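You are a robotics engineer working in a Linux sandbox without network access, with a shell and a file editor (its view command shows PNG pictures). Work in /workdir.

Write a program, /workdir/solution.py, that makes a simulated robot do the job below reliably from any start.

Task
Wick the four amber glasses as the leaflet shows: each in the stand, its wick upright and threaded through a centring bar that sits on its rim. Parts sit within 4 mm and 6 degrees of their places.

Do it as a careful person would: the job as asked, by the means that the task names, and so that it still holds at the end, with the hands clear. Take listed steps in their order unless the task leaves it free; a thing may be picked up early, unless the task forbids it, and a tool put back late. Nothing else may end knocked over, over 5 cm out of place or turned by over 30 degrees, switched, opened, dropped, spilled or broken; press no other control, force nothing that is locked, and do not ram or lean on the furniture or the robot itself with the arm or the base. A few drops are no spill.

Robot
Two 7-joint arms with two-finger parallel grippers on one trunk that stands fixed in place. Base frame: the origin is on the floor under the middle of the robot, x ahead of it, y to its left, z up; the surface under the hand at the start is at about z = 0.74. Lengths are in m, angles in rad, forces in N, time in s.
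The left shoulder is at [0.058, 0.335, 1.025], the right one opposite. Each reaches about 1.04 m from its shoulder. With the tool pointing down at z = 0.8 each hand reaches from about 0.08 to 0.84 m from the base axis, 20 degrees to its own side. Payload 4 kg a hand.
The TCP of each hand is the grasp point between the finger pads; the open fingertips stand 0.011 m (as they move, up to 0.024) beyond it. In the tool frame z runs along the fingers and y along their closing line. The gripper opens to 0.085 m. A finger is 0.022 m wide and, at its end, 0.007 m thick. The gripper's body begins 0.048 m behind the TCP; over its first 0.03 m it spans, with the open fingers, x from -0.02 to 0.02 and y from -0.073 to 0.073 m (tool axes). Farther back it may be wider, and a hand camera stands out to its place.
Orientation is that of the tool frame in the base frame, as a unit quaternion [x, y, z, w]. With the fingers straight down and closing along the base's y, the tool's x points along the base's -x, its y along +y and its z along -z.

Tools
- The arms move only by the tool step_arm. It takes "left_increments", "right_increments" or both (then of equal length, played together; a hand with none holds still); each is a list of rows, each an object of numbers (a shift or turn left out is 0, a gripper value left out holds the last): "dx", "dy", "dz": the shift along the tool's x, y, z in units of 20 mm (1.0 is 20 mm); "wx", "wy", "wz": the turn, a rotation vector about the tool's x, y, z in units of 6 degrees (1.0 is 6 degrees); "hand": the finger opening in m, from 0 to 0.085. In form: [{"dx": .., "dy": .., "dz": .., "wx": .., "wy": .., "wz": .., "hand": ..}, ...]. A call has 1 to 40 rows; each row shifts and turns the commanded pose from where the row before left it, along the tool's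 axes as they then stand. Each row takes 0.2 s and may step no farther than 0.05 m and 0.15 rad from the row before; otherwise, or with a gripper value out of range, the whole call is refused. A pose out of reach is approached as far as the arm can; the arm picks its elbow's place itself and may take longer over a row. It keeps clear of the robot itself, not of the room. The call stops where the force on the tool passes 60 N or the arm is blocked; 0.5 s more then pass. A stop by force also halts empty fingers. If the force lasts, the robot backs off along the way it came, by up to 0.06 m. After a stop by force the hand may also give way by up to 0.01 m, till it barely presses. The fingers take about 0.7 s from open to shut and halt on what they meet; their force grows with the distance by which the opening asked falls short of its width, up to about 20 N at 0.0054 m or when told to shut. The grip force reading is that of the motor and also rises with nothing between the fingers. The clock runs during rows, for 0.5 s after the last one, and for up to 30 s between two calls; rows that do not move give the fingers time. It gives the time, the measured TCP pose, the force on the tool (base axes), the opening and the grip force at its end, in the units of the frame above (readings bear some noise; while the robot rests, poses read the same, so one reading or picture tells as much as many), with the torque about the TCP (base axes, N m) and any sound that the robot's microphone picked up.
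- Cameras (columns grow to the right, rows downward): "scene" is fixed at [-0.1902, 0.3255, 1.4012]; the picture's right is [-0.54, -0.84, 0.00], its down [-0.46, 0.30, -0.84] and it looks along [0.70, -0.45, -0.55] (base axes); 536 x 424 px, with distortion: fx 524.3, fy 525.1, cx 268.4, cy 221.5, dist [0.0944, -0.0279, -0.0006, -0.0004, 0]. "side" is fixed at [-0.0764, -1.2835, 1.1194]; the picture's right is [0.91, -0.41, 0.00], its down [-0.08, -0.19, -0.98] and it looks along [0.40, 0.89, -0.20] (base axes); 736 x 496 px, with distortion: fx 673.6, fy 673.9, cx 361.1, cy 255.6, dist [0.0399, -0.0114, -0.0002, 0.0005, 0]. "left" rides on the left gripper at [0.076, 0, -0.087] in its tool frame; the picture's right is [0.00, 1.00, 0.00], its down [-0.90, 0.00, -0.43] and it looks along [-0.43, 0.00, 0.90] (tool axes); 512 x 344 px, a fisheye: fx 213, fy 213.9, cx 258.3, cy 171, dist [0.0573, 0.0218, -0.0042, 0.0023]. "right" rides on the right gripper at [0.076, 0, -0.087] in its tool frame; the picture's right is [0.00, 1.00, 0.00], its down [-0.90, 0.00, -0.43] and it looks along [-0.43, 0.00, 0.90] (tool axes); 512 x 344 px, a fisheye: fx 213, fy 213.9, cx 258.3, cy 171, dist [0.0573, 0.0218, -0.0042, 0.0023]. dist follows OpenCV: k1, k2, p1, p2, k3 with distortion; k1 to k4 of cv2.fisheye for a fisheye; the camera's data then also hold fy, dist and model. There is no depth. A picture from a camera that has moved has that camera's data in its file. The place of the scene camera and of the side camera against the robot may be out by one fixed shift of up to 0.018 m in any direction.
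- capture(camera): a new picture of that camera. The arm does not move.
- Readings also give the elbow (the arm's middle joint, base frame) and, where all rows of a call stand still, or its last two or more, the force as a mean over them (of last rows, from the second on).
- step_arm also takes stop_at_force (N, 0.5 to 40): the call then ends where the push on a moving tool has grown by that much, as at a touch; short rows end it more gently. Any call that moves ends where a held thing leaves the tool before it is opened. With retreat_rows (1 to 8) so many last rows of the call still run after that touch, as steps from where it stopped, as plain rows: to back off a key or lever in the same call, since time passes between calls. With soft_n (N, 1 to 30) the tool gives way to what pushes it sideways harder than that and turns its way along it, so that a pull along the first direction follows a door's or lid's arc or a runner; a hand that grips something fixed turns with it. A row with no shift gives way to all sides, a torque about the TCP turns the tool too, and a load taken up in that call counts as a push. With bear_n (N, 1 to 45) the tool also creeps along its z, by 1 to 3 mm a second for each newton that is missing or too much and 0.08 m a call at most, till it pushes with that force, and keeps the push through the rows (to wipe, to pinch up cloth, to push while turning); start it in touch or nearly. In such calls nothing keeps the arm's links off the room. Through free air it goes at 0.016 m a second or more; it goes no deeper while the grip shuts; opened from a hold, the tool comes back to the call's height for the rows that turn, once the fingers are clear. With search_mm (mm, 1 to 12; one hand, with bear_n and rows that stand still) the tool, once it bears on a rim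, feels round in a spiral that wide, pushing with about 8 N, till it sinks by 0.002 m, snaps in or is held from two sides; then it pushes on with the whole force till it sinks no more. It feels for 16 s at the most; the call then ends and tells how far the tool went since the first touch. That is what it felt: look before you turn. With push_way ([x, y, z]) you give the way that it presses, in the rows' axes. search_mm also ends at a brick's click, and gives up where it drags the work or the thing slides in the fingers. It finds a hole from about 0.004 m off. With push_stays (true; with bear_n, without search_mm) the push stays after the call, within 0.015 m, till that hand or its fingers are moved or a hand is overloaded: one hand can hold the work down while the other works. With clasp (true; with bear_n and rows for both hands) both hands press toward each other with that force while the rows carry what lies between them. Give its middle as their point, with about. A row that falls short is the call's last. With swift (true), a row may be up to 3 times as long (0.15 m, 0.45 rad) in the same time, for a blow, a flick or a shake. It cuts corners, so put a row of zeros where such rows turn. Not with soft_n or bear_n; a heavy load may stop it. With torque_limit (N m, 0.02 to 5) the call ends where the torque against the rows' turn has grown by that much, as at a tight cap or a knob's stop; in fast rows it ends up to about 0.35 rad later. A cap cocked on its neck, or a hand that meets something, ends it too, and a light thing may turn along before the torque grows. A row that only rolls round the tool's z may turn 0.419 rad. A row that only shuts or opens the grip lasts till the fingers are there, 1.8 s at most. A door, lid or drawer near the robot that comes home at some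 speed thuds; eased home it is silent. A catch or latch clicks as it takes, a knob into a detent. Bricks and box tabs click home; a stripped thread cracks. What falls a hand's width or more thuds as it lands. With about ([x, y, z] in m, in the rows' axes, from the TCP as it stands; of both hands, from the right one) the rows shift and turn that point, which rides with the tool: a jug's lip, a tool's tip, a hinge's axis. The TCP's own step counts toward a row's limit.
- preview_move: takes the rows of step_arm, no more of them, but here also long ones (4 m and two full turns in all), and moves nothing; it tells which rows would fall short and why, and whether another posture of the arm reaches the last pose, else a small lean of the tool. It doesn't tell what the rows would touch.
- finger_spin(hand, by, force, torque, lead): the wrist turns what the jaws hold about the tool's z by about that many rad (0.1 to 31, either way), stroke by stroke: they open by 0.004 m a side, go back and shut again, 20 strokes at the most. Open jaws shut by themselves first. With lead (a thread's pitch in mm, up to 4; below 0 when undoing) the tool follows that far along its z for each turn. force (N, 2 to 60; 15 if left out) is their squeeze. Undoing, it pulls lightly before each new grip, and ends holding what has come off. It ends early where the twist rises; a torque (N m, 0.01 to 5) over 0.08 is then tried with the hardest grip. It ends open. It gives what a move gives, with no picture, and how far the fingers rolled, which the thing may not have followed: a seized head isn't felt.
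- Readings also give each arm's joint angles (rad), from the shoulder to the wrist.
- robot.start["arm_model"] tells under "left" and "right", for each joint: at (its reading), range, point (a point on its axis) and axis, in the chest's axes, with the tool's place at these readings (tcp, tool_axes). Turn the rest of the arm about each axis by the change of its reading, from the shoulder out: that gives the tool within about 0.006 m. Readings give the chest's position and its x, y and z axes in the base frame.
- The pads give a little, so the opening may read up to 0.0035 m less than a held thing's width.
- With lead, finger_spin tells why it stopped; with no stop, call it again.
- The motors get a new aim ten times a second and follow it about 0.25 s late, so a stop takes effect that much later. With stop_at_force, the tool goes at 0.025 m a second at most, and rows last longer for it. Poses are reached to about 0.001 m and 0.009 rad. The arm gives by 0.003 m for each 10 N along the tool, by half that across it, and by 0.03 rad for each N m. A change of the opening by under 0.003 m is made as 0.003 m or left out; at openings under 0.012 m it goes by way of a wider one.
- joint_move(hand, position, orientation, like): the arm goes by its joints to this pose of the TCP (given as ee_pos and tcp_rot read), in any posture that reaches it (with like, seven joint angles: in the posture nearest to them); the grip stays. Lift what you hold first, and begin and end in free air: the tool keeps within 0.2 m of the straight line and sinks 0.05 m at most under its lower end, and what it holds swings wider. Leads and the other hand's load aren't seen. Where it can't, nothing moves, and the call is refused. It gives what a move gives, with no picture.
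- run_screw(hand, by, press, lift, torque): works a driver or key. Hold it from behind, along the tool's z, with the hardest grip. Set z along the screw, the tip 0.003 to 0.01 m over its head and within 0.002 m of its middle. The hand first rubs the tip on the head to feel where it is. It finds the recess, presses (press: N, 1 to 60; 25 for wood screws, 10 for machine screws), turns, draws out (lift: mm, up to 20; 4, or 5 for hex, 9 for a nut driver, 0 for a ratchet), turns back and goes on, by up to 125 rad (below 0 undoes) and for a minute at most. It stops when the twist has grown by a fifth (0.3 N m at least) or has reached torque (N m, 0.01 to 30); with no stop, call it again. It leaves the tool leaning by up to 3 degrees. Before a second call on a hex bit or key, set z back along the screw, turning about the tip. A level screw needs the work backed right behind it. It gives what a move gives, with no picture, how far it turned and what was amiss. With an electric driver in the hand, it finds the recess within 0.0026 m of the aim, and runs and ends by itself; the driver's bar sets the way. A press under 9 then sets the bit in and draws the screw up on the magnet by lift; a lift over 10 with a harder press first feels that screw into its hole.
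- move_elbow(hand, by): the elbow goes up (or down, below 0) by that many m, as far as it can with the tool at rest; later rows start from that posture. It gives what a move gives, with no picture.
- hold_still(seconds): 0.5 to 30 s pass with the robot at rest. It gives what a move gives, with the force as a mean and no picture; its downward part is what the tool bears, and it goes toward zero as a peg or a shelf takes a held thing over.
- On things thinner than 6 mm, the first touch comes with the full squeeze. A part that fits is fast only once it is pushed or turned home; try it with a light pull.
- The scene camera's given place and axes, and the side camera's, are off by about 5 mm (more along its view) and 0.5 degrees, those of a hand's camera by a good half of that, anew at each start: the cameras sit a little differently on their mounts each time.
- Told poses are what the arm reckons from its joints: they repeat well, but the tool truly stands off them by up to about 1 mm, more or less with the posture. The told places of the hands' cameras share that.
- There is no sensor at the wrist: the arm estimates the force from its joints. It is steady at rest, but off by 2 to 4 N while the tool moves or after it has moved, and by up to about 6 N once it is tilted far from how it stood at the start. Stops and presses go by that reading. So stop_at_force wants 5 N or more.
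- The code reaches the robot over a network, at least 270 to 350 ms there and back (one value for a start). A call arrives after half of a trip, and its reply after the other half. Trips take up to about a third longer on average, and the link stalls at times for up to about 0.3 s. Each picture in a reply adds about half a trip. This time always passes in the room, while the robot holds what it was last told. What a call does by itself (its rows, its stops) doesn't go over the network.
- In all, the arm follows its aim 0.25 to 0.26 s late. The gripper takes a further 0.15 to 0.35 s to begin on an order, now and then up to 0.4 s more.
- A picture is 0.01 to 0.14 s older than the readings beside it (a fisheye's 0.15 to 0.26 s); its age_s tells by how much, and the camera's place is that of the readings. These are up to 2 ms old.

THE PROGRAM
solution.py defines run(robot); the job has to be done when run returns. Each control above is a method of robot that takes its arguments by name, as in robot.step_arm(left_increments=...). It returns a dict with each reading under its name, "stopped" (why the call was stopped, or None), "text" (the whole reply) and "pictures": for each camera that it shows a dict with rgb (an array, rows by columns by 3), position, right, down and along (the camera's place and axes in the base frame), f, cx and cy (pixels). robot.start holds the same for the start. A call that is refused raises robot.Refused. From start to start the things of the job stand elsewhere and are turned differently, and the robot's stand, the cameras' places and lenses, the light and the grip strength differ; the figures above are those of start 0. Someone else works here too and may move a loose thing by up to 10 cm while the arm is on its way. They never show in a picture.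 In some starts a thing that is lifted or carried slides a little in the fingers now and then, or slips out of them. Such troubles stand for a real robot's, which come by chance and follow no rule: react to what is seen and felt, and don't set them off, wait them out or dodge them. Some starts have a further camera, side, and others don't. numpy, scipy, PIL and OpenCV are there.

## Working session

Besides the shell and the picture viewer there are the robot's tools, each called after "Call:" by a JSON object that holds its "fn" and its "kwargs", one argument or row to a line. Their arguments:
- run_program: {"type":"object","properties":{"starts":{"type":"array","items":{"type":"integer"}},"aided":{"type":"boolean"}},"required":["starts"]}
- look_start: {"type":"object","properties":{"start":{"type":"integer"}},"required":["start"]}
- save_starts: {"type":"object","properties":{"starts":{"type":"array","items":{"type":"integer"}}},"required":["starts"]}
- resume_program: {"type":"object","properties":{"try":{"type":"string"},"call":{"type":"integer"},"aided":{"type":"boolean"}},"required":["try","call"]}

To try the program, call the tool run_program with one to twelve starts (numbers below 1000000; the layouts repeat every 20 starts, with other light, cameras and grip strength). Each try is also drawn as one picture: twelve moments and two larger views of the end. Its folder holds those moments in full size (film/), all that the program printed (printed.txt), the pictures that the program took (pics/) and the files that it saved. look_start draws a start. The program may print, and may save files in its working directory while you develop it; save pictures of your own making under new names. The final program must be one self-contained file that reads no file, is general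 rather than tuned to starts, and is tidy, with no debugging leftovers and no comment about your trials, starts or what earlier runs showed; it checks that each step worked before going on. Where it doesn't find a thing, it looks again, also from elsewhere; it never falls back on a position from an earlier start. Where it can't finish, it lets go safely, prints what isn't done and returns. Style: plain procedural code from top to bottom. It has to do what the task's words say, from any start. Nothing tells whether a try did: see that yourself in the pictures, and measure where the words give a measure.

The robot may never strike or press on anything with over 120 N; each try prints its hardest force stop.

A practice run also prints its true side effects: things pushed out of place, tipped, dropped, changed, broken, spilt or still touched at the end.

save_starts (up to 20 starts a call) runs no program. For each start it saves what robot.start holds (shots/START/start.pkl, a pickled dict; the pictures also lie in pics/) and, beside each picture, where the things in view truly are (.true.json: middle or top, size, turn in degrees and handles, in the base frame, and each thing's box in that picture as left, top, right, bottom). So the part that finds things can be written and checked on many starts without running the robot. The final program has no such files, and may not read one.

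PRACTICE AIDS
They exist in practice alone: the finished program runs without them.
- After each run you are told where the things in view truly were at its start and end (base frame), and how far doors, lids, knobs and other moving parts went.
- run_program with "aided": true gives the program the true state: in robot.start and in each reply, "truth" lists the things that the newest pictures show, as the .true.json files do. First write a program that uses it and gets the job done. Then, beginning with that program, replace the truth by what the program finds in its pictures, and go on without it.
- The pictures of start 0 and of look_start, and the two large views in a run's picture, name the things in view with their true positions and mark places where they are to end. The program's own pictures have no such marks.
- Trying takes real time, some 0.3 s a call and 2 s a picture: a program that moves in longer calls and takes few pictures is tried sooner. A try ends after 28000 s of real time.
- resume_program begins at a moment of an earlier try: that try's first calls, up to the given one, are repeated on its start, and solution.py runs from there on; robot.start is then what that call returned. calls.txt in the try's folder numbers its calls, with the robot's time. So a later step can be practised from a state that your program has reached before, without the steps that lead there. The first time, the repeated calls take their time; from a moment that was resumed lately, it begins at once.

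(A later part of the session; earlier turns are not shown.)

```bash
cd /workdir; cat dev/p2_motion.py | sed -n 1,420p
```

```text
# What is known: world["things"] lists each thing's kind, pose, pocket and whether it sits in its place

def new_thing(kind, pose, pocket=None, sits=False):
    return {"kind": kind, "pose": pose, "pocket": pocket, "sits": sits}


def things_of(world, *kinds):
    return [thing for thing in world["things"] if thing["kind"] in kinds]


def phantoms(world, kind):
    """Sightings that a close look did not bear out."""
    return [thing for thing in world["phantoms"] if thing["kind"] == kind]


def forget(world, things):
    world["things"] = [known for known in world["things"] if all(known is not thing for thing in things)]


def seat(world, kind, pocket):
    """Where a part belongs; a bar lies across the stand."""
    return things_of(world, "stand")[0]["pose"] @ frame((POCKETS[pocket], 0, SEAT[kind])) @ spin(z=90)


def aim(world, kind, pocket):
    """Where to set a part: a glass has a little play in its pocket, so its wick and bar meet it halfway."""
    place = seat(world, kind, pocket)
    for glass in things_of(world, "glass"):
        if kind != "glass" and glass["pocket"] == pocket:
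            place[:2, 3] = (place[:2, 3] + glass["pose"][:2, 3]) / 2
    return place


def in_stand(world):
    return [thing for thing in world["things"] if thing["pocket"] is not None]


def loose(world, *kinds):
    return [thing for thing in things_of(world, *kinds) if thing["pocket"] is None]


def missing(world):
    placed = [(thing["kind"], thing["pocket"]) for thing in world["things"] if thing["sits"]]
    return [(kind, pocket) for kind in PARTS for pocket in range(4) if (kind, pocket) not in placed]


def obstacles(world, near, but=None):
    """Points on the things that stand on the board near some places."""
    skins = [carry(thing["pose"], surface(thing["kind"])) for thing in things_of(world, "stand", *PARTS) if thing is not but]
    points = np.vstack(skins + [np.zeros((0, 3))])
    inside = (points > near.min(0) - 0.3) & (points < near.max(0) + 0.3)
    return points[inside.all(1)]


# The hand's shape and the arm's reach

def hand(world):
    readings = world["readings"]
    return frame(readings["right_ee_pos"], Rotation.from_quat(readings["right_tcp_rot"]).as_matrix())


def fingertip(opening):
    return np.interp(opening, (0, 0.04, 0.064, OPEN), (0.024, 0.0226, 0.018, 0.011))


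def hand_boxes(narrow, wide):
    """Low and high corners of boxes that hold the hand's one half at any opening between two."""
    tip, back, inner, outer = fingertip(narrow), fingertip(wide), narrow / 2, wide / 2
    return np.array([[(-0.011, inner, back - 0.02), (0.011, outer + 0.008, tip)],
                     [(-0.011, inner, back - 0.038), (0.011, outer + 0.013, tip - 0.02)],
                     [(-0.016, inner, back - 0.06), (0.016, outer + 0.031, tip - 0.038)],
                     [(-0.025, -0.075, -0.08), (0.025, 0.075, -0.046)],
                     [(-0.05, -0.065, -0.37), (0.05, 0.065, -0.078)],
                     [(0.03, -0.03, -0.13), (0.1, 0.03, -0.07)]])


def hand_corners(tools, boxes):
    corners = [(x, side * y, z) for box in boxes for x in box[:, 0] for y in box[:, 1] for z in box[:, 2] for side in (1, -1)]
    return np.array(corners) @ tools[:, :3, :3].transpose(0, 2, 1) + tools[:, None, :3, 3]


def clearances(world, tools, boxes, but=None):
    """For each tool pose, the hand's distance from the floor and from the things."""
    corners = hand_corners(tools, boxes)
    local = (obstacles(world, tools[:, :3, 3], but) - tools[:, None, :3, 3]) @ tools[:, :3, :3]
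    local[..., 1] = np.abs(local[..., 1])
    rooms = [np.maximum(low - local, local - high).max(2).min(1, initial=1) for low, high in boxes]
    return height_over(world["things"], corners).min(1), np.min(rooms, axis=0)


def posture(tools):
    """Tool poses as the arm has to take them: lean (a rotation vector), turn about the vertical,
    the last joint's roll from the middle of its range, and the wrist's place from the shoulder."""
    rotation = Rotation.from_matrix((tools @ DOWN)[..., :3, :3])
    wrist = tools[..., :3, 3] - 0.31 * tools[..., :3, 2] - SHOULDER
    middle = np.arctan2(wrist[..., 1], wrist[..., 0]) - 2.6
    quat = rotation.as_quat()
    roll = (2 * np.arctan2(quat[..., 2], quat[..., 3]) - middle + np.pi) % (2 * np.pi) - np.pi
    lean = rotation * Rotation.from_rotvec(np.multiply.outer(middle + roll, (0, 0, -1)))
    return lean.as_rotvec(), middle + roll, roll, wrist


def strain(world, tools, boxes):
    """How awkward tool poses are: for the arm, and for being near the leaflet behind the board."""
    lean, yaw, roll, wrist = posture(tools)
    lean, span = norm(lean, axis=1), norm(wrist, axis=1)
    twist = np.abs(roll) + 0.5 * lean
    cost = (lean ** 2 + 0.5 * ramp(span, 0.63, 0.71) + 0.5 * ramp(span, 0.32, 0.26) + 0.5 * ramp(twist, 2.2, 2.75)
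            + 0.04 * np.abs(yaw - posture(hand(world))[1]))
    for board in things_of(world, "board"):
        corners = hand_corners(tools, boxes)
        back = carry(board["pose"], footprint("board", 0))[:, 0].max()
        cost += 3 * ramp((corners[..., 0] - 0.3 * (corners[..., 2] - TABLE)).max(1), back + 0.02, back + 0.12)
    return np.where((span > 0.26) & (span < 0.71) & (twist < 2.75) & (lean < 1.2) & (wrist[:, 0] > 0.11), cost, np.inf)


# Moving

def path(start, goal, step):
    """Poses on the way from one to another; it bends round the shoulder where the arm cannot fold so tightly."""
    leans, yaws, _, _ = posture(np.array([start, goal]))
    shift, lean, yaw = goal[:3, 3] - start[:3, 3], leans[1] - leans[0], yaws[1] - yaws[0]
    count = int(max((norm(shift) + 0.2 * norm(lean)) / step, (abs(yaw) + norm(lean)) / 0.14)) + 1
    poses = np.array([frame(start[:3, 3] + share * shift,
                            turn(leans[0] + share * lean) @ turn((0, 0, yaws[0] + share * yaw))) @ DOWN
                      for share in np.arange(count + 1) / count])
    wrist = posture(poses)[3]
    fold = np.sqrt(np.maximum(0.255 ** 2 - wrist[:, 2] ** 2, 0)) / norm(wrist[:, :2], axis=1)
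    poses[1:, :2, 3] += (wrist[:, :2] * np.maximum(fold - 1, 0)[:, None])[1:]
    return poses


def play(robot, world, rows, **stops):
    """Play rows on the right arm. Gives True after a touch that was asked for; any other stop is trouble."""
    for first in range(0, len(rows), 40):
        world["readings"] = robot.step_arm(right_increments=rows[first:first + 40], **stops)
        note("play", world, len(rows), stops)  #DBG
        stopped = world["readings"]["stopped"]
        if stopped and "left the tool" in stopped:
            world["held"] = None
        if stopped and "as was asked" not in stopped:
            raise RuntimeError(stopped)
        if stopped:
            return True
    return False


def rows_to(world, goal, step):
    poses, rows = path(hand(world), goal, step), []
    for stride in inv(poses[:-1]) @ poses[1:]:
        units = np.r_[stride[:3, 3] / 0.02, Rotation.from_matrix(stride[:3, :3]).as_rotvec(degrees=True) / 6]
        rows.append(dict(zip(("dx", "dy", "dz", "wx", "wy", "wz"), units.tolist())))
    return rows


def move(robot, world, goal, opening=None, touch=None):
    """Move the tool to a pose; with touch, slowly and only until it meets that force. Gives whether it did."""
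    rows = rows_to(world, goal, 0.004 if touch else 0.028)
    if opening is not None:
        rows[0]["hand"] = opening
    note("goal", goal)  #DBG
    touched = play(robot, world, rows, stop_at_force=touch) if touch else play(robot, world, rows + [{"dx": 0.0}] * 2)
    off = inv(goal) @ hand(world)
    if not touched and (norm(off[:3, 3]) > 0.006 or Rotation.from_matrix(off[:3, :3]).magnitude() > 0.06):
        raise RuntimeError("the arm fell short of its goal")
    return touched


def rise(robot, world, height):
    """Lift the hand to a height, or as near to it as the arm can."""
    if hand(world)[2, 3] < height:
        play(robot, world, rows_to(world, raised(hand(world), height - hand(world)[2, 3]), 0.028))


def set_fingers(robot, world, opening):
    play(robot, world, [{"dx": 0.0, "hand": float(opening)}] * 3)


def swing(robot, side, places, lean, like):
    """Bring an arm by its joints to the first of these places that it can get to. Gives the readings, or None."""
    orientation = Rotation.from_matrix((spin(y=lean, z=180) @ DOWN)[:3, :3]).as_quat().tolist()
    for place in places:
        try:
            return robot.joint_move(hand=side, position=place, orientation=orientation, like=like)
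        except robot.Refused:
            continue
    print(f"The {side} arm could not change its posture.")
    return None


def go_home(robot, world):
    """Bring the arm into its usual posture, high over the table."""
    rise(robot, world, 1.03)
    homes = [[0.45, -0.42, 1.07], [0.42, -0.2, 1.07], [0.36, -0.55, 1.07]]
    world["readings"] = swing(robot, "right", homes, 0, [-0.2, 0.3, 0, 1.5, 0, 1.35, 0.2]) or world["readings"]


def wrist_is_flipped(world):
    return abs(world["readings"]["right_joint angles"][4]) > 2


def is_clear(world, tools, boxes):
    """Whether the hand, and what it holds, pass the things at these poses with room to spare."""
    if np.min(clearances(world, tools, boxes)) < 0.012:
        return False
    if world["held"] is None:
        return True
    kind, points = world["held"]["kind"], obstacles(world, tools[:, :3, 3])
    for pose in raised(tools @ world["held"]["pose"], -0.012):
        skin = carry(pose, surface(kind))
        if min(height_over(world["things"], skin).min(), gap(kind, pose, points).min(initial=1)) < 0.01:
            return False
    return True


def hover(robot, world, goal, opening=None):
    """Rise as far as it takes to pass over the things, and go to a goal or straight above it."""
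    start, width = hand(world), world["readings"]["right_width"]
    boxes = hand_boxes(*sorted((width, opening or width)))
    for height in np.arange(min(start[2, 3], goal[2, 3]), 1.06, 0.008):
        up, over = (raised(pose, max(height - pose[2, 3], 0)) for pose in (start, goal))
        if is_clear(world, path(up, over, 0.015), boxes):
            break
    if up[2, 3] > start[2, 3]:
        move(robot, world, up)
    move(robot, world, over, opening)


# Looking

def limbs(world):
    """Corner points of the left finger, of the right one and of the gripper's body."""
    width = world["readings"]["right_width"]
    corners = hand_corners(hand(world)[None], hand_boxes(width, width)[:4])[0]
    return corners[:48:2], corners[1:48:2], corners[48:]


def snap(robot, world):
    return dict(robot.capture(camera="right")["pictures"]["right"], limbs=limbs(world))


def look_at(robot, world, place, yaws, distance=0.08):
    """A picture of a place from above, with the open hand turned about as one of the yaws says."""
    if wrist_is_flipped(world):
        go_home(robot, world)
    away = np.degrees(np.arctan2(*(place - SHOULDER)[1::-1]))
    tools, costs = [], []
    for yaw in yaws:
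        for off in (0, -20, 20, -45, 45):
            for lean in (0, -15, 15, -30, 30, -45):
                for back in (0, 0.025, 0.05, 0.08):
                    tools.append(frame(place) @ spin(y=lean, z=away) @ spin(z=yaw + off - away) @ DOWN
                                 @ frame((0, 0, -distance - back)))
                    costs.append(abs(off) / 40 + 8 * back)
    tools, boxes = np.array(tools), hand_boxes(OPEN, OPEN)
    costs += strain(world, tools, boxes) + 100 * (np.min(clearances(world, tools, boxes), axis=0) < 0.015)
    if costs.min() > 100:
        raise RuntimeError("a place is out of the hand's sight")
    hover(robot, world, tools[np.argmin(costs)], OPEN)
    return snap(robot, world)


def two_views(robot, world, place, yaw):
    """Views of a place with the hand along a yaw, or against it, and then across it."""
    return [make_view(look_at(robot, world, place, (way, way + 180)), world["mount"]) for way in (yaw, yaw + 90)]


def move_stand(world, pose):
    """Note a new pose of the stand, and take what is in it along."""
    for stand in things_of(world, "stand"):
        for thing in in_stand(world) + [stand]:
            thing["pose"] = pose @ inv(stand["pose"]) @ thing["pose"]


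def calibrate(robot, world):
    """Find where the stand is and how the camera truly sits on the hand, from five views of the stand."""
    guess = things_of(world, "stand")[0]["pose"]
    views = []
    for yaw, lean in ((180, 0), (-90, 0), (-90, 25), (-30, 0), (-30, -25)):
        hover(robot, world, frame((*guess[:2, 3], 0.88)) @ spin(y=lean, z=yaw) @ DOWN)
        views.append(without(make_view(snap(robot, world), np.eye(4)), in_stand(world)))
    slack = [0.01, 0.01, 0.0005, 0, 0, 0.05] + [0.004] * 3 + [0.007] * 3
    pose, match, mount = fit("stand", views, guess, slack, (8, 6, 5, 4, 3, 2, 2, 1.5, 1.5))
    note("calibrate", match, pose, mount)  #DBG
    if match < 0.4:
        raise RuntimeError("the stand is not where it was seen")
    move_stand(world, pose)
    world["mount"], world["calibrated"] = mount, True


def check_stand(world, views, limit):
    """Make sure that the stand has not been moved by more than a limit."""
    guess = things_of(world, "stand")[0]["pose"]
    views = [without(view, in_stand(world)) for view in views]
    pose, match, _ = fit("stand", views, guess, (0.002, 0.002, 0, 0, 0, 0.01))
    note("stand", match, pose)  #DBG
    off = inv(guess) @ pose
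    if match < 0.25 or norm(off[:3, 3]) > limit or abs(heading(off)) > 500 * limit:
        world["calibrated"] = False
        raise RuntimeError("the stand is not where it was seen")


def sits_right(world, kind, pocket, pose, limit):
    """Whether a part is upright and within a limit of its place, both in the stand and in its glass."""
    place, middle = seat(world, kind, pocket), aim(world, kind, pocket)
    aside = max(norm((pose - axis)[:2, 3]) for axis in (place, 2 * middle - place))
    turned = abs((heading(inv(place) @ pose) + 90) % 180 - 90) if kind == "bar" else 0
    return aside < limit and abs(pose[2, 3] - place[2, 3]) < 0.003 and tilt(pose) < 4.5 and turned < 4.5


def look_into(robot, world, pocket, latest):
    """Look into a pocket from two sides, and note what is there and whether it sits right;
    most strictly for the kind of part that was put there last."""
    yaw = heading(things_of(world, "stand")[0]["pose"])
    yaw += 90 * round((np.degrees(posture(hand(world))[1]) - yaw) / 90)
    middle = seat(world, "bar", pocket)[:3, 3]
    ground = things_of(world, "stand")
    both = views = two_views(robot, world, middle, yaw)
    forget(world, [thing for thing in things_of(world, *PARTS) if norm((thing["pose"][:3, 3] - middle)[:2]) < 0.03])
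    for kind, play in (("glass", 0.025), ("bar", 0.025), ("wick", 0.014)):
        place, half = aim(world, kind, pocket), SIZE[kind][2] / 2
        pose, match = settle(kind, views, place, ground)
        if match < LEAST_MATCH:
            poses = rests(kind, place[2, 3] - half, (0, 12, 20, 28, 36))
            for rough, _ in find(kind, views, middle, 0.8 * play, poses, 1, ground + phantoms(world, kind)):
                pose, match = settle(kind, views, rough, ground)
        note("inspect", world, kind, pocket, match, pose, place)  #DBG
        if match > LEAST_MATCH and all(norm((carry(pose, (0, 0, z)) - middle)[:2]) < reach
                                       for z, reach in ((-half, play), (0, 0.023))):
            sits = sits_right(world, kind, pocket, pose, 0.0026 if kind == latest else 0.0033)
            world["things"].append(new_thing(kind, pose, pocket, sits))
            if kind == "bar":
                views = [without(view, world["things"][-1:]) for view in views]
        elif kind == "glass":
            break
    check_stand(world, both, 0.002)
    return both


def inspect(robot, world, pocket, latest=None):
    """Look into a pocket, and once more from other sides before anything in it counts as wrong. Gives the views."""
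    known = sum(thing["pocket"] == pocket for thing in world["things"]) + (latest is not None)
    views = look_into(robot, world, pocket, latest)
    inside = [thing["sits"] for thing in world["things"] if thing["pocket"] == pocket]
    return views if all(inside) and len(inside) >= known else look_into(robot, world, pocket, latest)


def find_loose(world, kind, wide, close):
    """Find the parts of a kind that are in no pocket: on the board or, if need be, on the stand or the table."""
    board, stand = (things_of(world, name)[0]["pose"][:3, 3] for name in ("board", "stand"))
    on_board = TABLE + SIZE["board"][2]
    on_stand = on_board + SIZE["stand"][2]
    zones = [(wide, board, (0.15, 0.39) if kind == "wick" else (0.185, 0.52), [(on_board, (0, 96))]),
             (close or wide, stand, (0.09, 0.2), [(on_stand, (0, 96, 104)), (on_stand + 0.043, (90,)),
                                                 (on_board, (0, 68, 78, 96, 106, 116)), (TABLE, (110, 120))]),
             (wide, board, (0.185, 0.5), [(TABLE, (0, 96))])]
    others, lacking, found = world["things"] + phantoms(world, kind), 4 - len(things_of(world, kind)), []
    for views, middle, half, floors in zones:
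        if sum(merit > SURE for _, merit in found) >= lacking:
            break
        if kind == "wick":
            screens = things_of(world, *PARTS) + (things_of(world, "stand") if middle is board else [])
            views = [without(view, screens) for view in views]
        poses = [pose for floor, leans in floors for pose in rests(kind, floor, leans)]
        found = likeliest(kind, found + find(kind, views, middle, half, poses, lacking, others), lacking, others)
    world["things"] += [new_thing(kind, pose) for pose, _ in found]


def survey(robot, world, attempt):
    """Find the board, the stand and all parts anew, from other places at each attempt."""
    pictures = []
    for number, y in enumerate(np.linspace(-0.52, 0.2, 6) + 0.03 * (attempt % 3 - 1)):
        place = np.array([0.38 + 0.12 * ((number + attempt) % 2), y, TABLE])
        pictures.append(look_at(robot, world, place, [(180, 180, -90)[attempt % 3]], 0.24))
    views = [without(make_view(picture, world["mount"]), in_stand(world)) for picture in pictures]
    on_board = TABLE + SIZE["board"][2]
    found = [pose for kind, floor in (("board", TABLE), ("stand", on_board))
             for pose, _ in find(kind, views, (0.47, -0.15), (0.22, 0.3), rests(kind, floor), 1)]
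    if len(found) < 2:
        raise RuntimeError("the stand on its board is not in sight")
    board, stand = found
    if world["calibrated"] and apart(stand, things_of(world, "stand")[0]["pose"]) < 0.006:
        stand = things_of(world, "stand")[0]["pose"]
    else:
        world["calibrated"] = False
    move_stand(world, stand)
    world["things"] = [new_thing("board", board), new_thing("stand", stand)] + in_stand(world)
    if not world["calibrated"]:
        calibrate(robot, world)
    views = [make_view(picture, world["mount"]) for picture in pictures]
    world["things"][0]["pose"] = fit("board", views, board, (0.005, 0.005, 0, 0, 0, 0.02))[0]
    close = [view for pocket in range(4 if attempt > 0 else 0) for view in inspect(robot, world, pocket)]
    for kind in ("glass", "bar", "wick"):
        find_loose(world, kind, views, close)
    note("survey", world)  #DBG


# Choosing a grip

def grips(kind):
    """Ways to grip a part: the tool's pose in its frame, its width between the fingers, and a cost."""
    styles = {  # height gripped, turn of the tool, depth of the fingertips, width, leans, cost
        "glass": [(0.005, spin(), 0.012, 0.051, (0, 15, 30, 45, 65), 0),
                  (0, spin(), 0.008, 0.05, (90, 115, 135, 155, 180), 1)],
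        "wick": [(0.027, spin(), 0.012, 0.003, (0, 15, 30), 0), (0.035, spin(), 0.004, 0.003, (0, 15, 30), 0.5)]
        + [(height, spin(), 0.004, 0.003, (45, 65, 90, 115), 0.5 + 15 * abs(height)) for height in (-0.02, 0, 0.018, 0.035)],
        "bar": [(0.0025, spin(), 0.004, 0.016, (0, 12, 25), 0), (0.0045, spin(), 0.004, 0.016, (0, 12, 25), 0.3),
                (0.0025, spin(z=90), 0.004, 0.064, range(0, 181, 5), 1), (0.0025, spin(), 0.004, 0.016, (160, 180), 1)]
        + [(0.0025, spin(x=roll), 0.004, 0.009, (0, 20), 1) for roll in (90, -90)],
    }[kind]
    return [(raised(way, height) @ spin(y=lean) @ DOWN @ frame((0, 0, depth - fingertip(width))),
             width, cost + min(abs(lean) / 50, 0.5))
            for height, way, depth, width, leans, cost in styles for lean in {*leans, *(-lean for lean in leans)}]


def alike(kind, poses):
    """All poses that look the same as these."""
    return np.array([pose @ spin(z=way) for pose in poses for way in range(0, 360, 180 if kind == "bar" else 15)])
```

```bash
cd /workdir; cat dev/p2_motion.py | sed -n 420,700p
```

```text
    return np.array([pose @ spin(z=way) for pose in poses for way in range(0, 360, 180 if kind == "bar" else 15)])


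def easiest(world, tools, width, spare, margin, but=None):
    """The easiest of some tool poses that keep a margin from the things, lifted just clear of the floor, and its cost.

    The hand's boxes are a little too large, so a margin just below zero is a tight fit.
    """
    boxes = hand_boxes(width, width + spare)
    costs = strain(world, tools, boxes)
    if np.isinf(costs).all():
        return tools[0], np.inf
    tools, costs = tools[np.isfinite(costs)], costs[np.isfinite(costs)]
    lift = np.maximum(0.0005 - clearances(world, tools, boxes, but)[0], 0)
    tools[:, 2, 3] += lift
    room = clearances(world, tools, boxes, but)[1]
    costs += 150 * lift + ramp(room, 0.008, -0.002) + 15 * ramp(room, 0.001, -0.001)
    costs[(lift > 0.0075) | (room < margin)] = np.inf
    return tools[np.argmin(costs)], costs.min()


def goals(world, thing, pocket):
    """Lists of poses to bring a part to, the best first: its place in a pocket, or else a free spot of the board,
    where it is upright, on its side or upside down; the next grip then takes it a step further."""
    kind = thing["kind"]
    if pocket is not None:
        yield alike(kind, [aim(world, kind, pocket)]), pocket
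    board = things_of(world, "board")[0]["pose"]
    top = board[2, 3] + SIZE["board"][2] / 2
    spots = grid(board[:2, 3] - (0.1, 0.34), board[:2, 3] + (0.11, 0.3), 0.02, top + 0.01).reshape(-1, 3)
    room = np.min([gap(other["kind"], other["pose"], spots) for other in things_of(world, "stand", *PARTS)
                   if other is not thing], axis=0)
    merit = 3 * np.minimum(room, 0.07) - 0.3 * np.abs(norm((spots - SHOULDER)[:, :2], axis=1) - 0.42)
    spots = spots[np.argsort(-merit)[:9:4]] - (0, 0, 0.01)
    for rolls in {"glass": ([0], [87], [180]), "wick": ([0], [96]), "bar": ([0], [90, 105], [180])}[kind]:
        step = 20 if kind == "bar" else 45 if rolls[0] % 180 else 360
        poses = [spin(x=roll, z=way) for roll in rolls for way in range(0, 360, step)]
        yield alike(kind, [raised(frame(spot) @ pose, -carry(pose, surface(kind))[:, 2].min())
                           for pose in poses for spot in spots]), None


def plan(world, thing, pocket):
    """The easiest grip for the best goal that a part can be brought to: its cost, tool pose and width."""
    kind, picks, best = thing["kind"], [], (np.inf, None, None)
    for grip, width, price in grips(kind):
        tool, cost = easiest(world, alike(kind, [thing["pose"]]) @ grip, width, 0.014, -0.003, thing)
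        picks.append((price + cost, tool, width, grip))
    for rank, (poses, _) in enumerate(goals(world, thing, pocket)):
        for cost, tool, width, grip in sorted(picks, key=lambda pick: pick[0]):
            if 10 * rank + cost < best[0]:
                cost += 10 * rank + easiest(world, poses @ grip, width, SPARE[kind], 0.001, thing)[1]
                best = min(best, (cost, tool, width), key=lambda entry: entry[0])
        if best[0] < 10 * rank + 10:
            break
    return best


# Handling

def pick_up(robot, world, thing, pocket):
    """Look at a part from two sides and grip it in a way that suits its goal. Gives False if there is no such way."""
    kind, place = thing["kind"], thing["pose"][:3, 3]
    tool = plan(world, thing, pocket)[1]
    views = two_views(robot, world, place, np.degrees(posture(hand(world) if tool is None else tool)[1]) - 90)
    pose, match = settle(kind, views, thing["pose"], world["things"])
    last_match = fit(kind, views[-1:], pose, [0.001] * 3, (2, 1.5))[1]
    note("close", kind, match, last_match, pose)  #DBG
    if max(match, (match + last_match) / 2) < LEAST_MATCH or last_match < 0.8 * LEAST_MATCH:
        world["phantoms"].append(thing)
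        raise RuntimeError(f"a {kind} is not where it was seen")
    thing["pose"] = pose = levelled(pose)
    _, tool, width = plan(world, thing, pocket)
    note("plan", _, tool, width)  #DBG
    if tool is None:
        return False
    hover(robot, world, tool, width + 0.014)
    for _ in range(2):
        if not move(robot, world, tool, touch=8):
            break
    if hand(world)[2, 3] > tool[2, 3] + 0.003:
        raise RuntimeError(f"the fingers met something on the way to a {kind}")
    set_fingers(robot, world, max(width - 0.007, 0))
    if not max(width - 0.004, 0.0015) < world["readings"]["right_width"] < width + 0.004:
        raise RuntimeError(f"the fingers did not close on the {kind}")
    poses = inv(hand(world)) @ alike(kind, [pose])
    world["held"] = new_thing(kind, poses[np.argmax(poses[:, 1, 1])])
    forget(world, [thing])
    for wick in things_of(world, "wick"):
        if kind == "bar" and wick["sits"] and wick["pocket"] == thing["pocket"]:  # it stands up straight once it is free
            foot = frame((0, 0, -SIZE["wick"][2] / 2))
            wick["pose"] = frame((wick["pose"] @ foot)[:3, 3]) @ inv(foot)
    return True


def see_held(world, view):
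    """Measure how the held part sits between the fingers, where it may have slid."""
    held, tool = world["held"], hand(world)
    closing = np.abs(held["pose"][1, :3])
    slack = np.r_[0.0006 + 0.004 * np.abs(held["pose"][2, :3]), 0.01 + 0.06 * closing]
    slides = [(0, z) for z in (0, 0.007, 0.014, 0.021)] + [(x, 0.002) for x in (-0.012, -0.007, -0.0035, 0.0035, 0.007, 0.012)]
    fits = []
    for x, z in slides:
        pose, match, _ = fit(held["kind"], [view], tool @ frame((x, 0, z)) @ held["pose"], slack)
        fits.append((match * (1 - 0.15 * np.count_nonzero((x, z)) - 4 * np.hypot(x, z)), match, pose))
    _, match, pose = max(fits, key=lambda entry: entry[0])
    note("held", held, tool, fits, match, pose)  #DBG
    if match < (0.28 if held["kind"] == "glass" else 0.14):
        raise RuntimeError(f"the {held['kind']} is not seen between the fingers")
    held["pose"] = inv(tool) @ pose


def placing(world, pocket):
    """The tool pose that sets the held part down at the best of its goals, and the pocket if it is that."""
    held, width = world["held"], world["readings"]["right_width"]
    for poses, into in goals(world, held, pocket):
        tool, cost = easiest(world, poses @ inv(held["pose"]), width, SPARE[held["kind"]], -0.0015)
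        if cost < np.inf:
            return tool, into
    raise RuntimeError(f"there is no way to set the {held['kind']} down")


def release(robot, world):
    held = world["held"]
    world["things"].append(new_thing(held["kind"], hand(world) @ held["pose"]))
    world["held"] = None
    set_fingers(robot, world, min(world["readings"]["right_width"] + SPARE[held["kind"]], OPEN))


def set_down(robot, world, pocket):
    """Bring the held part to a pocket, or else to a free spot, and let go of it once it rests there."""
    kind = world["held"]["kind"]
    tool, pocket = placing(world, pocket)
    for _ in range(3):
        hover(robot, world, tool)
        if pocket is None:
            break
        view = make_view(snap(robot, world), world["mount"])
        if tilt(hand(world) @ DOWN) < 25:  # a leaning hand sees too little of the stand
            check_stand(world, [view], 0.006)
        see_held(world, view)
        tool, pocket = placing(world, pocket)
        if norm((tool - hand(world))[:2, 3]) < 0.005:
            break
    entry = raised(tool, hand(world)[2, 3] - tool[2, 3])
    for wick in things_of(world, "wick"):
        if kind == "bar" and pocket is not None and wick["pocket"] == pocket:
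            tip = carry(wick["pose"], (0, 0, SIZE["wick"][2] / 2))
            entry = frame(tip + (0, 0, 0.008) - aim(world, "bar", pocket)[:3, 3]) @ tool
    move(robot, world, entry)
    for depth in (0.003, 0.003, 0.006, 0.009):  # the force reading drifts, so a touch too high up is tried again
        if move(robot, world, raised(tool, -depth), touch=6) and hand(world)[2, 3] < tool[2, 3] + 0.004:
            break
    note("down", world, tool)  #DBG
    if pocket is not None and hand(world)[2, 3] > tool[2, 3] + 0.004:
        raise RuntimeError(f"the {kind} did not go down to its place")
    release(robot, world)
    return pocket


def in_the_way(world, kind, pocket):
    """What has to come off a pocket before a part can go there, the topmost last."""
    inside = [thing for above in PARTS[PARTS.index(kind):] for thing in things_of(world, above) if thing["pocket"] == pocket]
    return inside + [thing for thing in loose(world, *PARTS)
                     if gap("glass", seat(world, "glass", pocket), carry(thing["pose"], surface(thing["kind"]))).min() < 0.003]


def next_job(world):
    """The first kind of part that is missing, a pocket for it, and the thing to move for that.

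    Pockets with something in the way come first, then the farthest, so that parts are carried over empty ones.
    """
    kind = missing(world)[0][0]
    places = {pocket: seat(world, kind, pocket) for lacking, pocket in missing(world) if lacking == kind}
    parts = loose(world, kind)
    pocket = max(places, key=lambda pocket: (len(in_the_way(world, kind, pocket)),
                                             sum(apart(part["pose"], places[pocket]) for part in parts)))
    if in_the_way(world, kind, pocket):
        return kind, pocket, in_the_way(world, kind, pocket)[-1]
    if not parts:
        world["phantoms"] = []
        raise RuntimeError(f"a {kind} is not in sight")
    return kind, pocket, min(parts, key=lambda part: plan(world, part, pocket)[0] + 5 * apart(part["pose"], places[pocket]))


def drag(robot, world, thing):
    """Press lightly on a part with the shut fingers and draw it away from the stand."""
    stand = things_of(world, "stand")[0]["pose"]
    away = stand[:3, 1] * np.sign(carry(inv(stand), thing["pose"][:3, 3])[1])
    top = np.r_[thing["pose"][:2, 3], carry(thing["pose"], surface(thing["kind"]))[:, 2].max()]
    tools = np.array([frame(top + aside * away) @ spin(y=lean, z=way) @ DOWN @ frame((0, 0, -fingertip(0)))
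                      for aside in (0, 0.005) for lean in (0, 10, -10) for way in range(0, 360, 15)])
    tool, cost = easiest(world, tools, 0, 0, 0.001, thing)
    if cost == np.inf:
        raise RuntimeError(f"a {thing['kind']} lies out of the fingers' reach")
    hover(robot, world, tool, 0.0)
    move(robot, world, raised(tool, -0.008), touch=5)
    move(robot, world, frame(0.035 * away) @ hand(world), touch=15)
    move(robot, world, raised(hand(world), 0.03))
    raise RuntimeError(f"a {thing['kind']} had to be drawn away from the stand")


def make_room(robot, world, thing):
    """Clear the way to a part that cannot be gripped: move a loose neighbour aside, or else draw the part out."""
    near = [other for other in loose(world, *PARTS) if other is not thing and apart(other["pose"], thing["pose"]) < 0.1]
    for other in sorted(near, key=lambda other: apart(other["pose"], thing["pose"])):
        if pick_up(robot, world, other, None):
            set_down(robot, world, None)
            return
    drag(robot, world, thing)


def fill(robot, world):
    """Fill the places in the leaflet's order, looking after each part whether it sits right."""
    jobs = []
    while missing(world):
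        kind, pocket, thing = next_job(world)
        jobs.append((kind, pocket))
        if jobs.count((kind, pocket)) > 6:
            raise RuntimeError(f"a {kind} does not sit right")
        goal = pocket if thing["kind"] == kind else None
        note("fill", kind, pocket, thing)  #DBG
        if not pick_up(robot, world, thing, goal):
            make_room(robot, world, thing)
        elif set_down(robot, world, goal) is not None or thing["pocket"] is not None:
            inspect(robot, world, pocket, kind)


def let_go(robot, world):
    """After trouble: put down what is held, and take the hand clear."""
    if world["held"] is not None:
        try:
            rise(robot, world, 0.95)
            if wrist_is_flipped(world):
                go_home(robot, world)
            set_down(robot, world, None)
        except (RuntimeError, robot.Refused):
            if world["held"] is not None:
                move(robot, world, raised(hand(world), TABLE - hand(world)[2, 3]), touch=6)
                release(robot, world)
    set_fingers(robot, world, min(world["readings"]["right_width"] + 0.011, OPEN))
    rise(robot, world, 0.97)


def run(robot):
    world = {"readings": robot.start, "mount": np.eye(4), "calibrated": False, "things": [], "phantoms": [], "held": None}
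    swing(robot, "left", [[0.52, 0.33, 1.4], [0.48, 0.3, 1.33]], 55, [0, 0, 0, 1.1, 0, 1.1, 0])
    for attempt in range(16):
        try:
            if attempt == 0:
                go_home(robot, world)
            else:
                let_go(robot, world)
            survey(robot, world, attempt)
            fill(robot, world)
            for pocket in range(4):
                inspect(robot, world, pocket)
            if not missing(world):
                break
        except (RuntimeError, robot.Refused) as trouble:
            print("Looking again:", trouble)
            note("trouble", trouble)  #DBG
    try:
        let_go(robot, world)
    except (RuntimeError, robot.Refused) as trouble:
        print("The hand may not be clear:", trouble)
    print("Not done:", ", ".join(f"{kind} in pocket {pocket + 1}" for kind, pocket in missing(world)) or "nothing")
```

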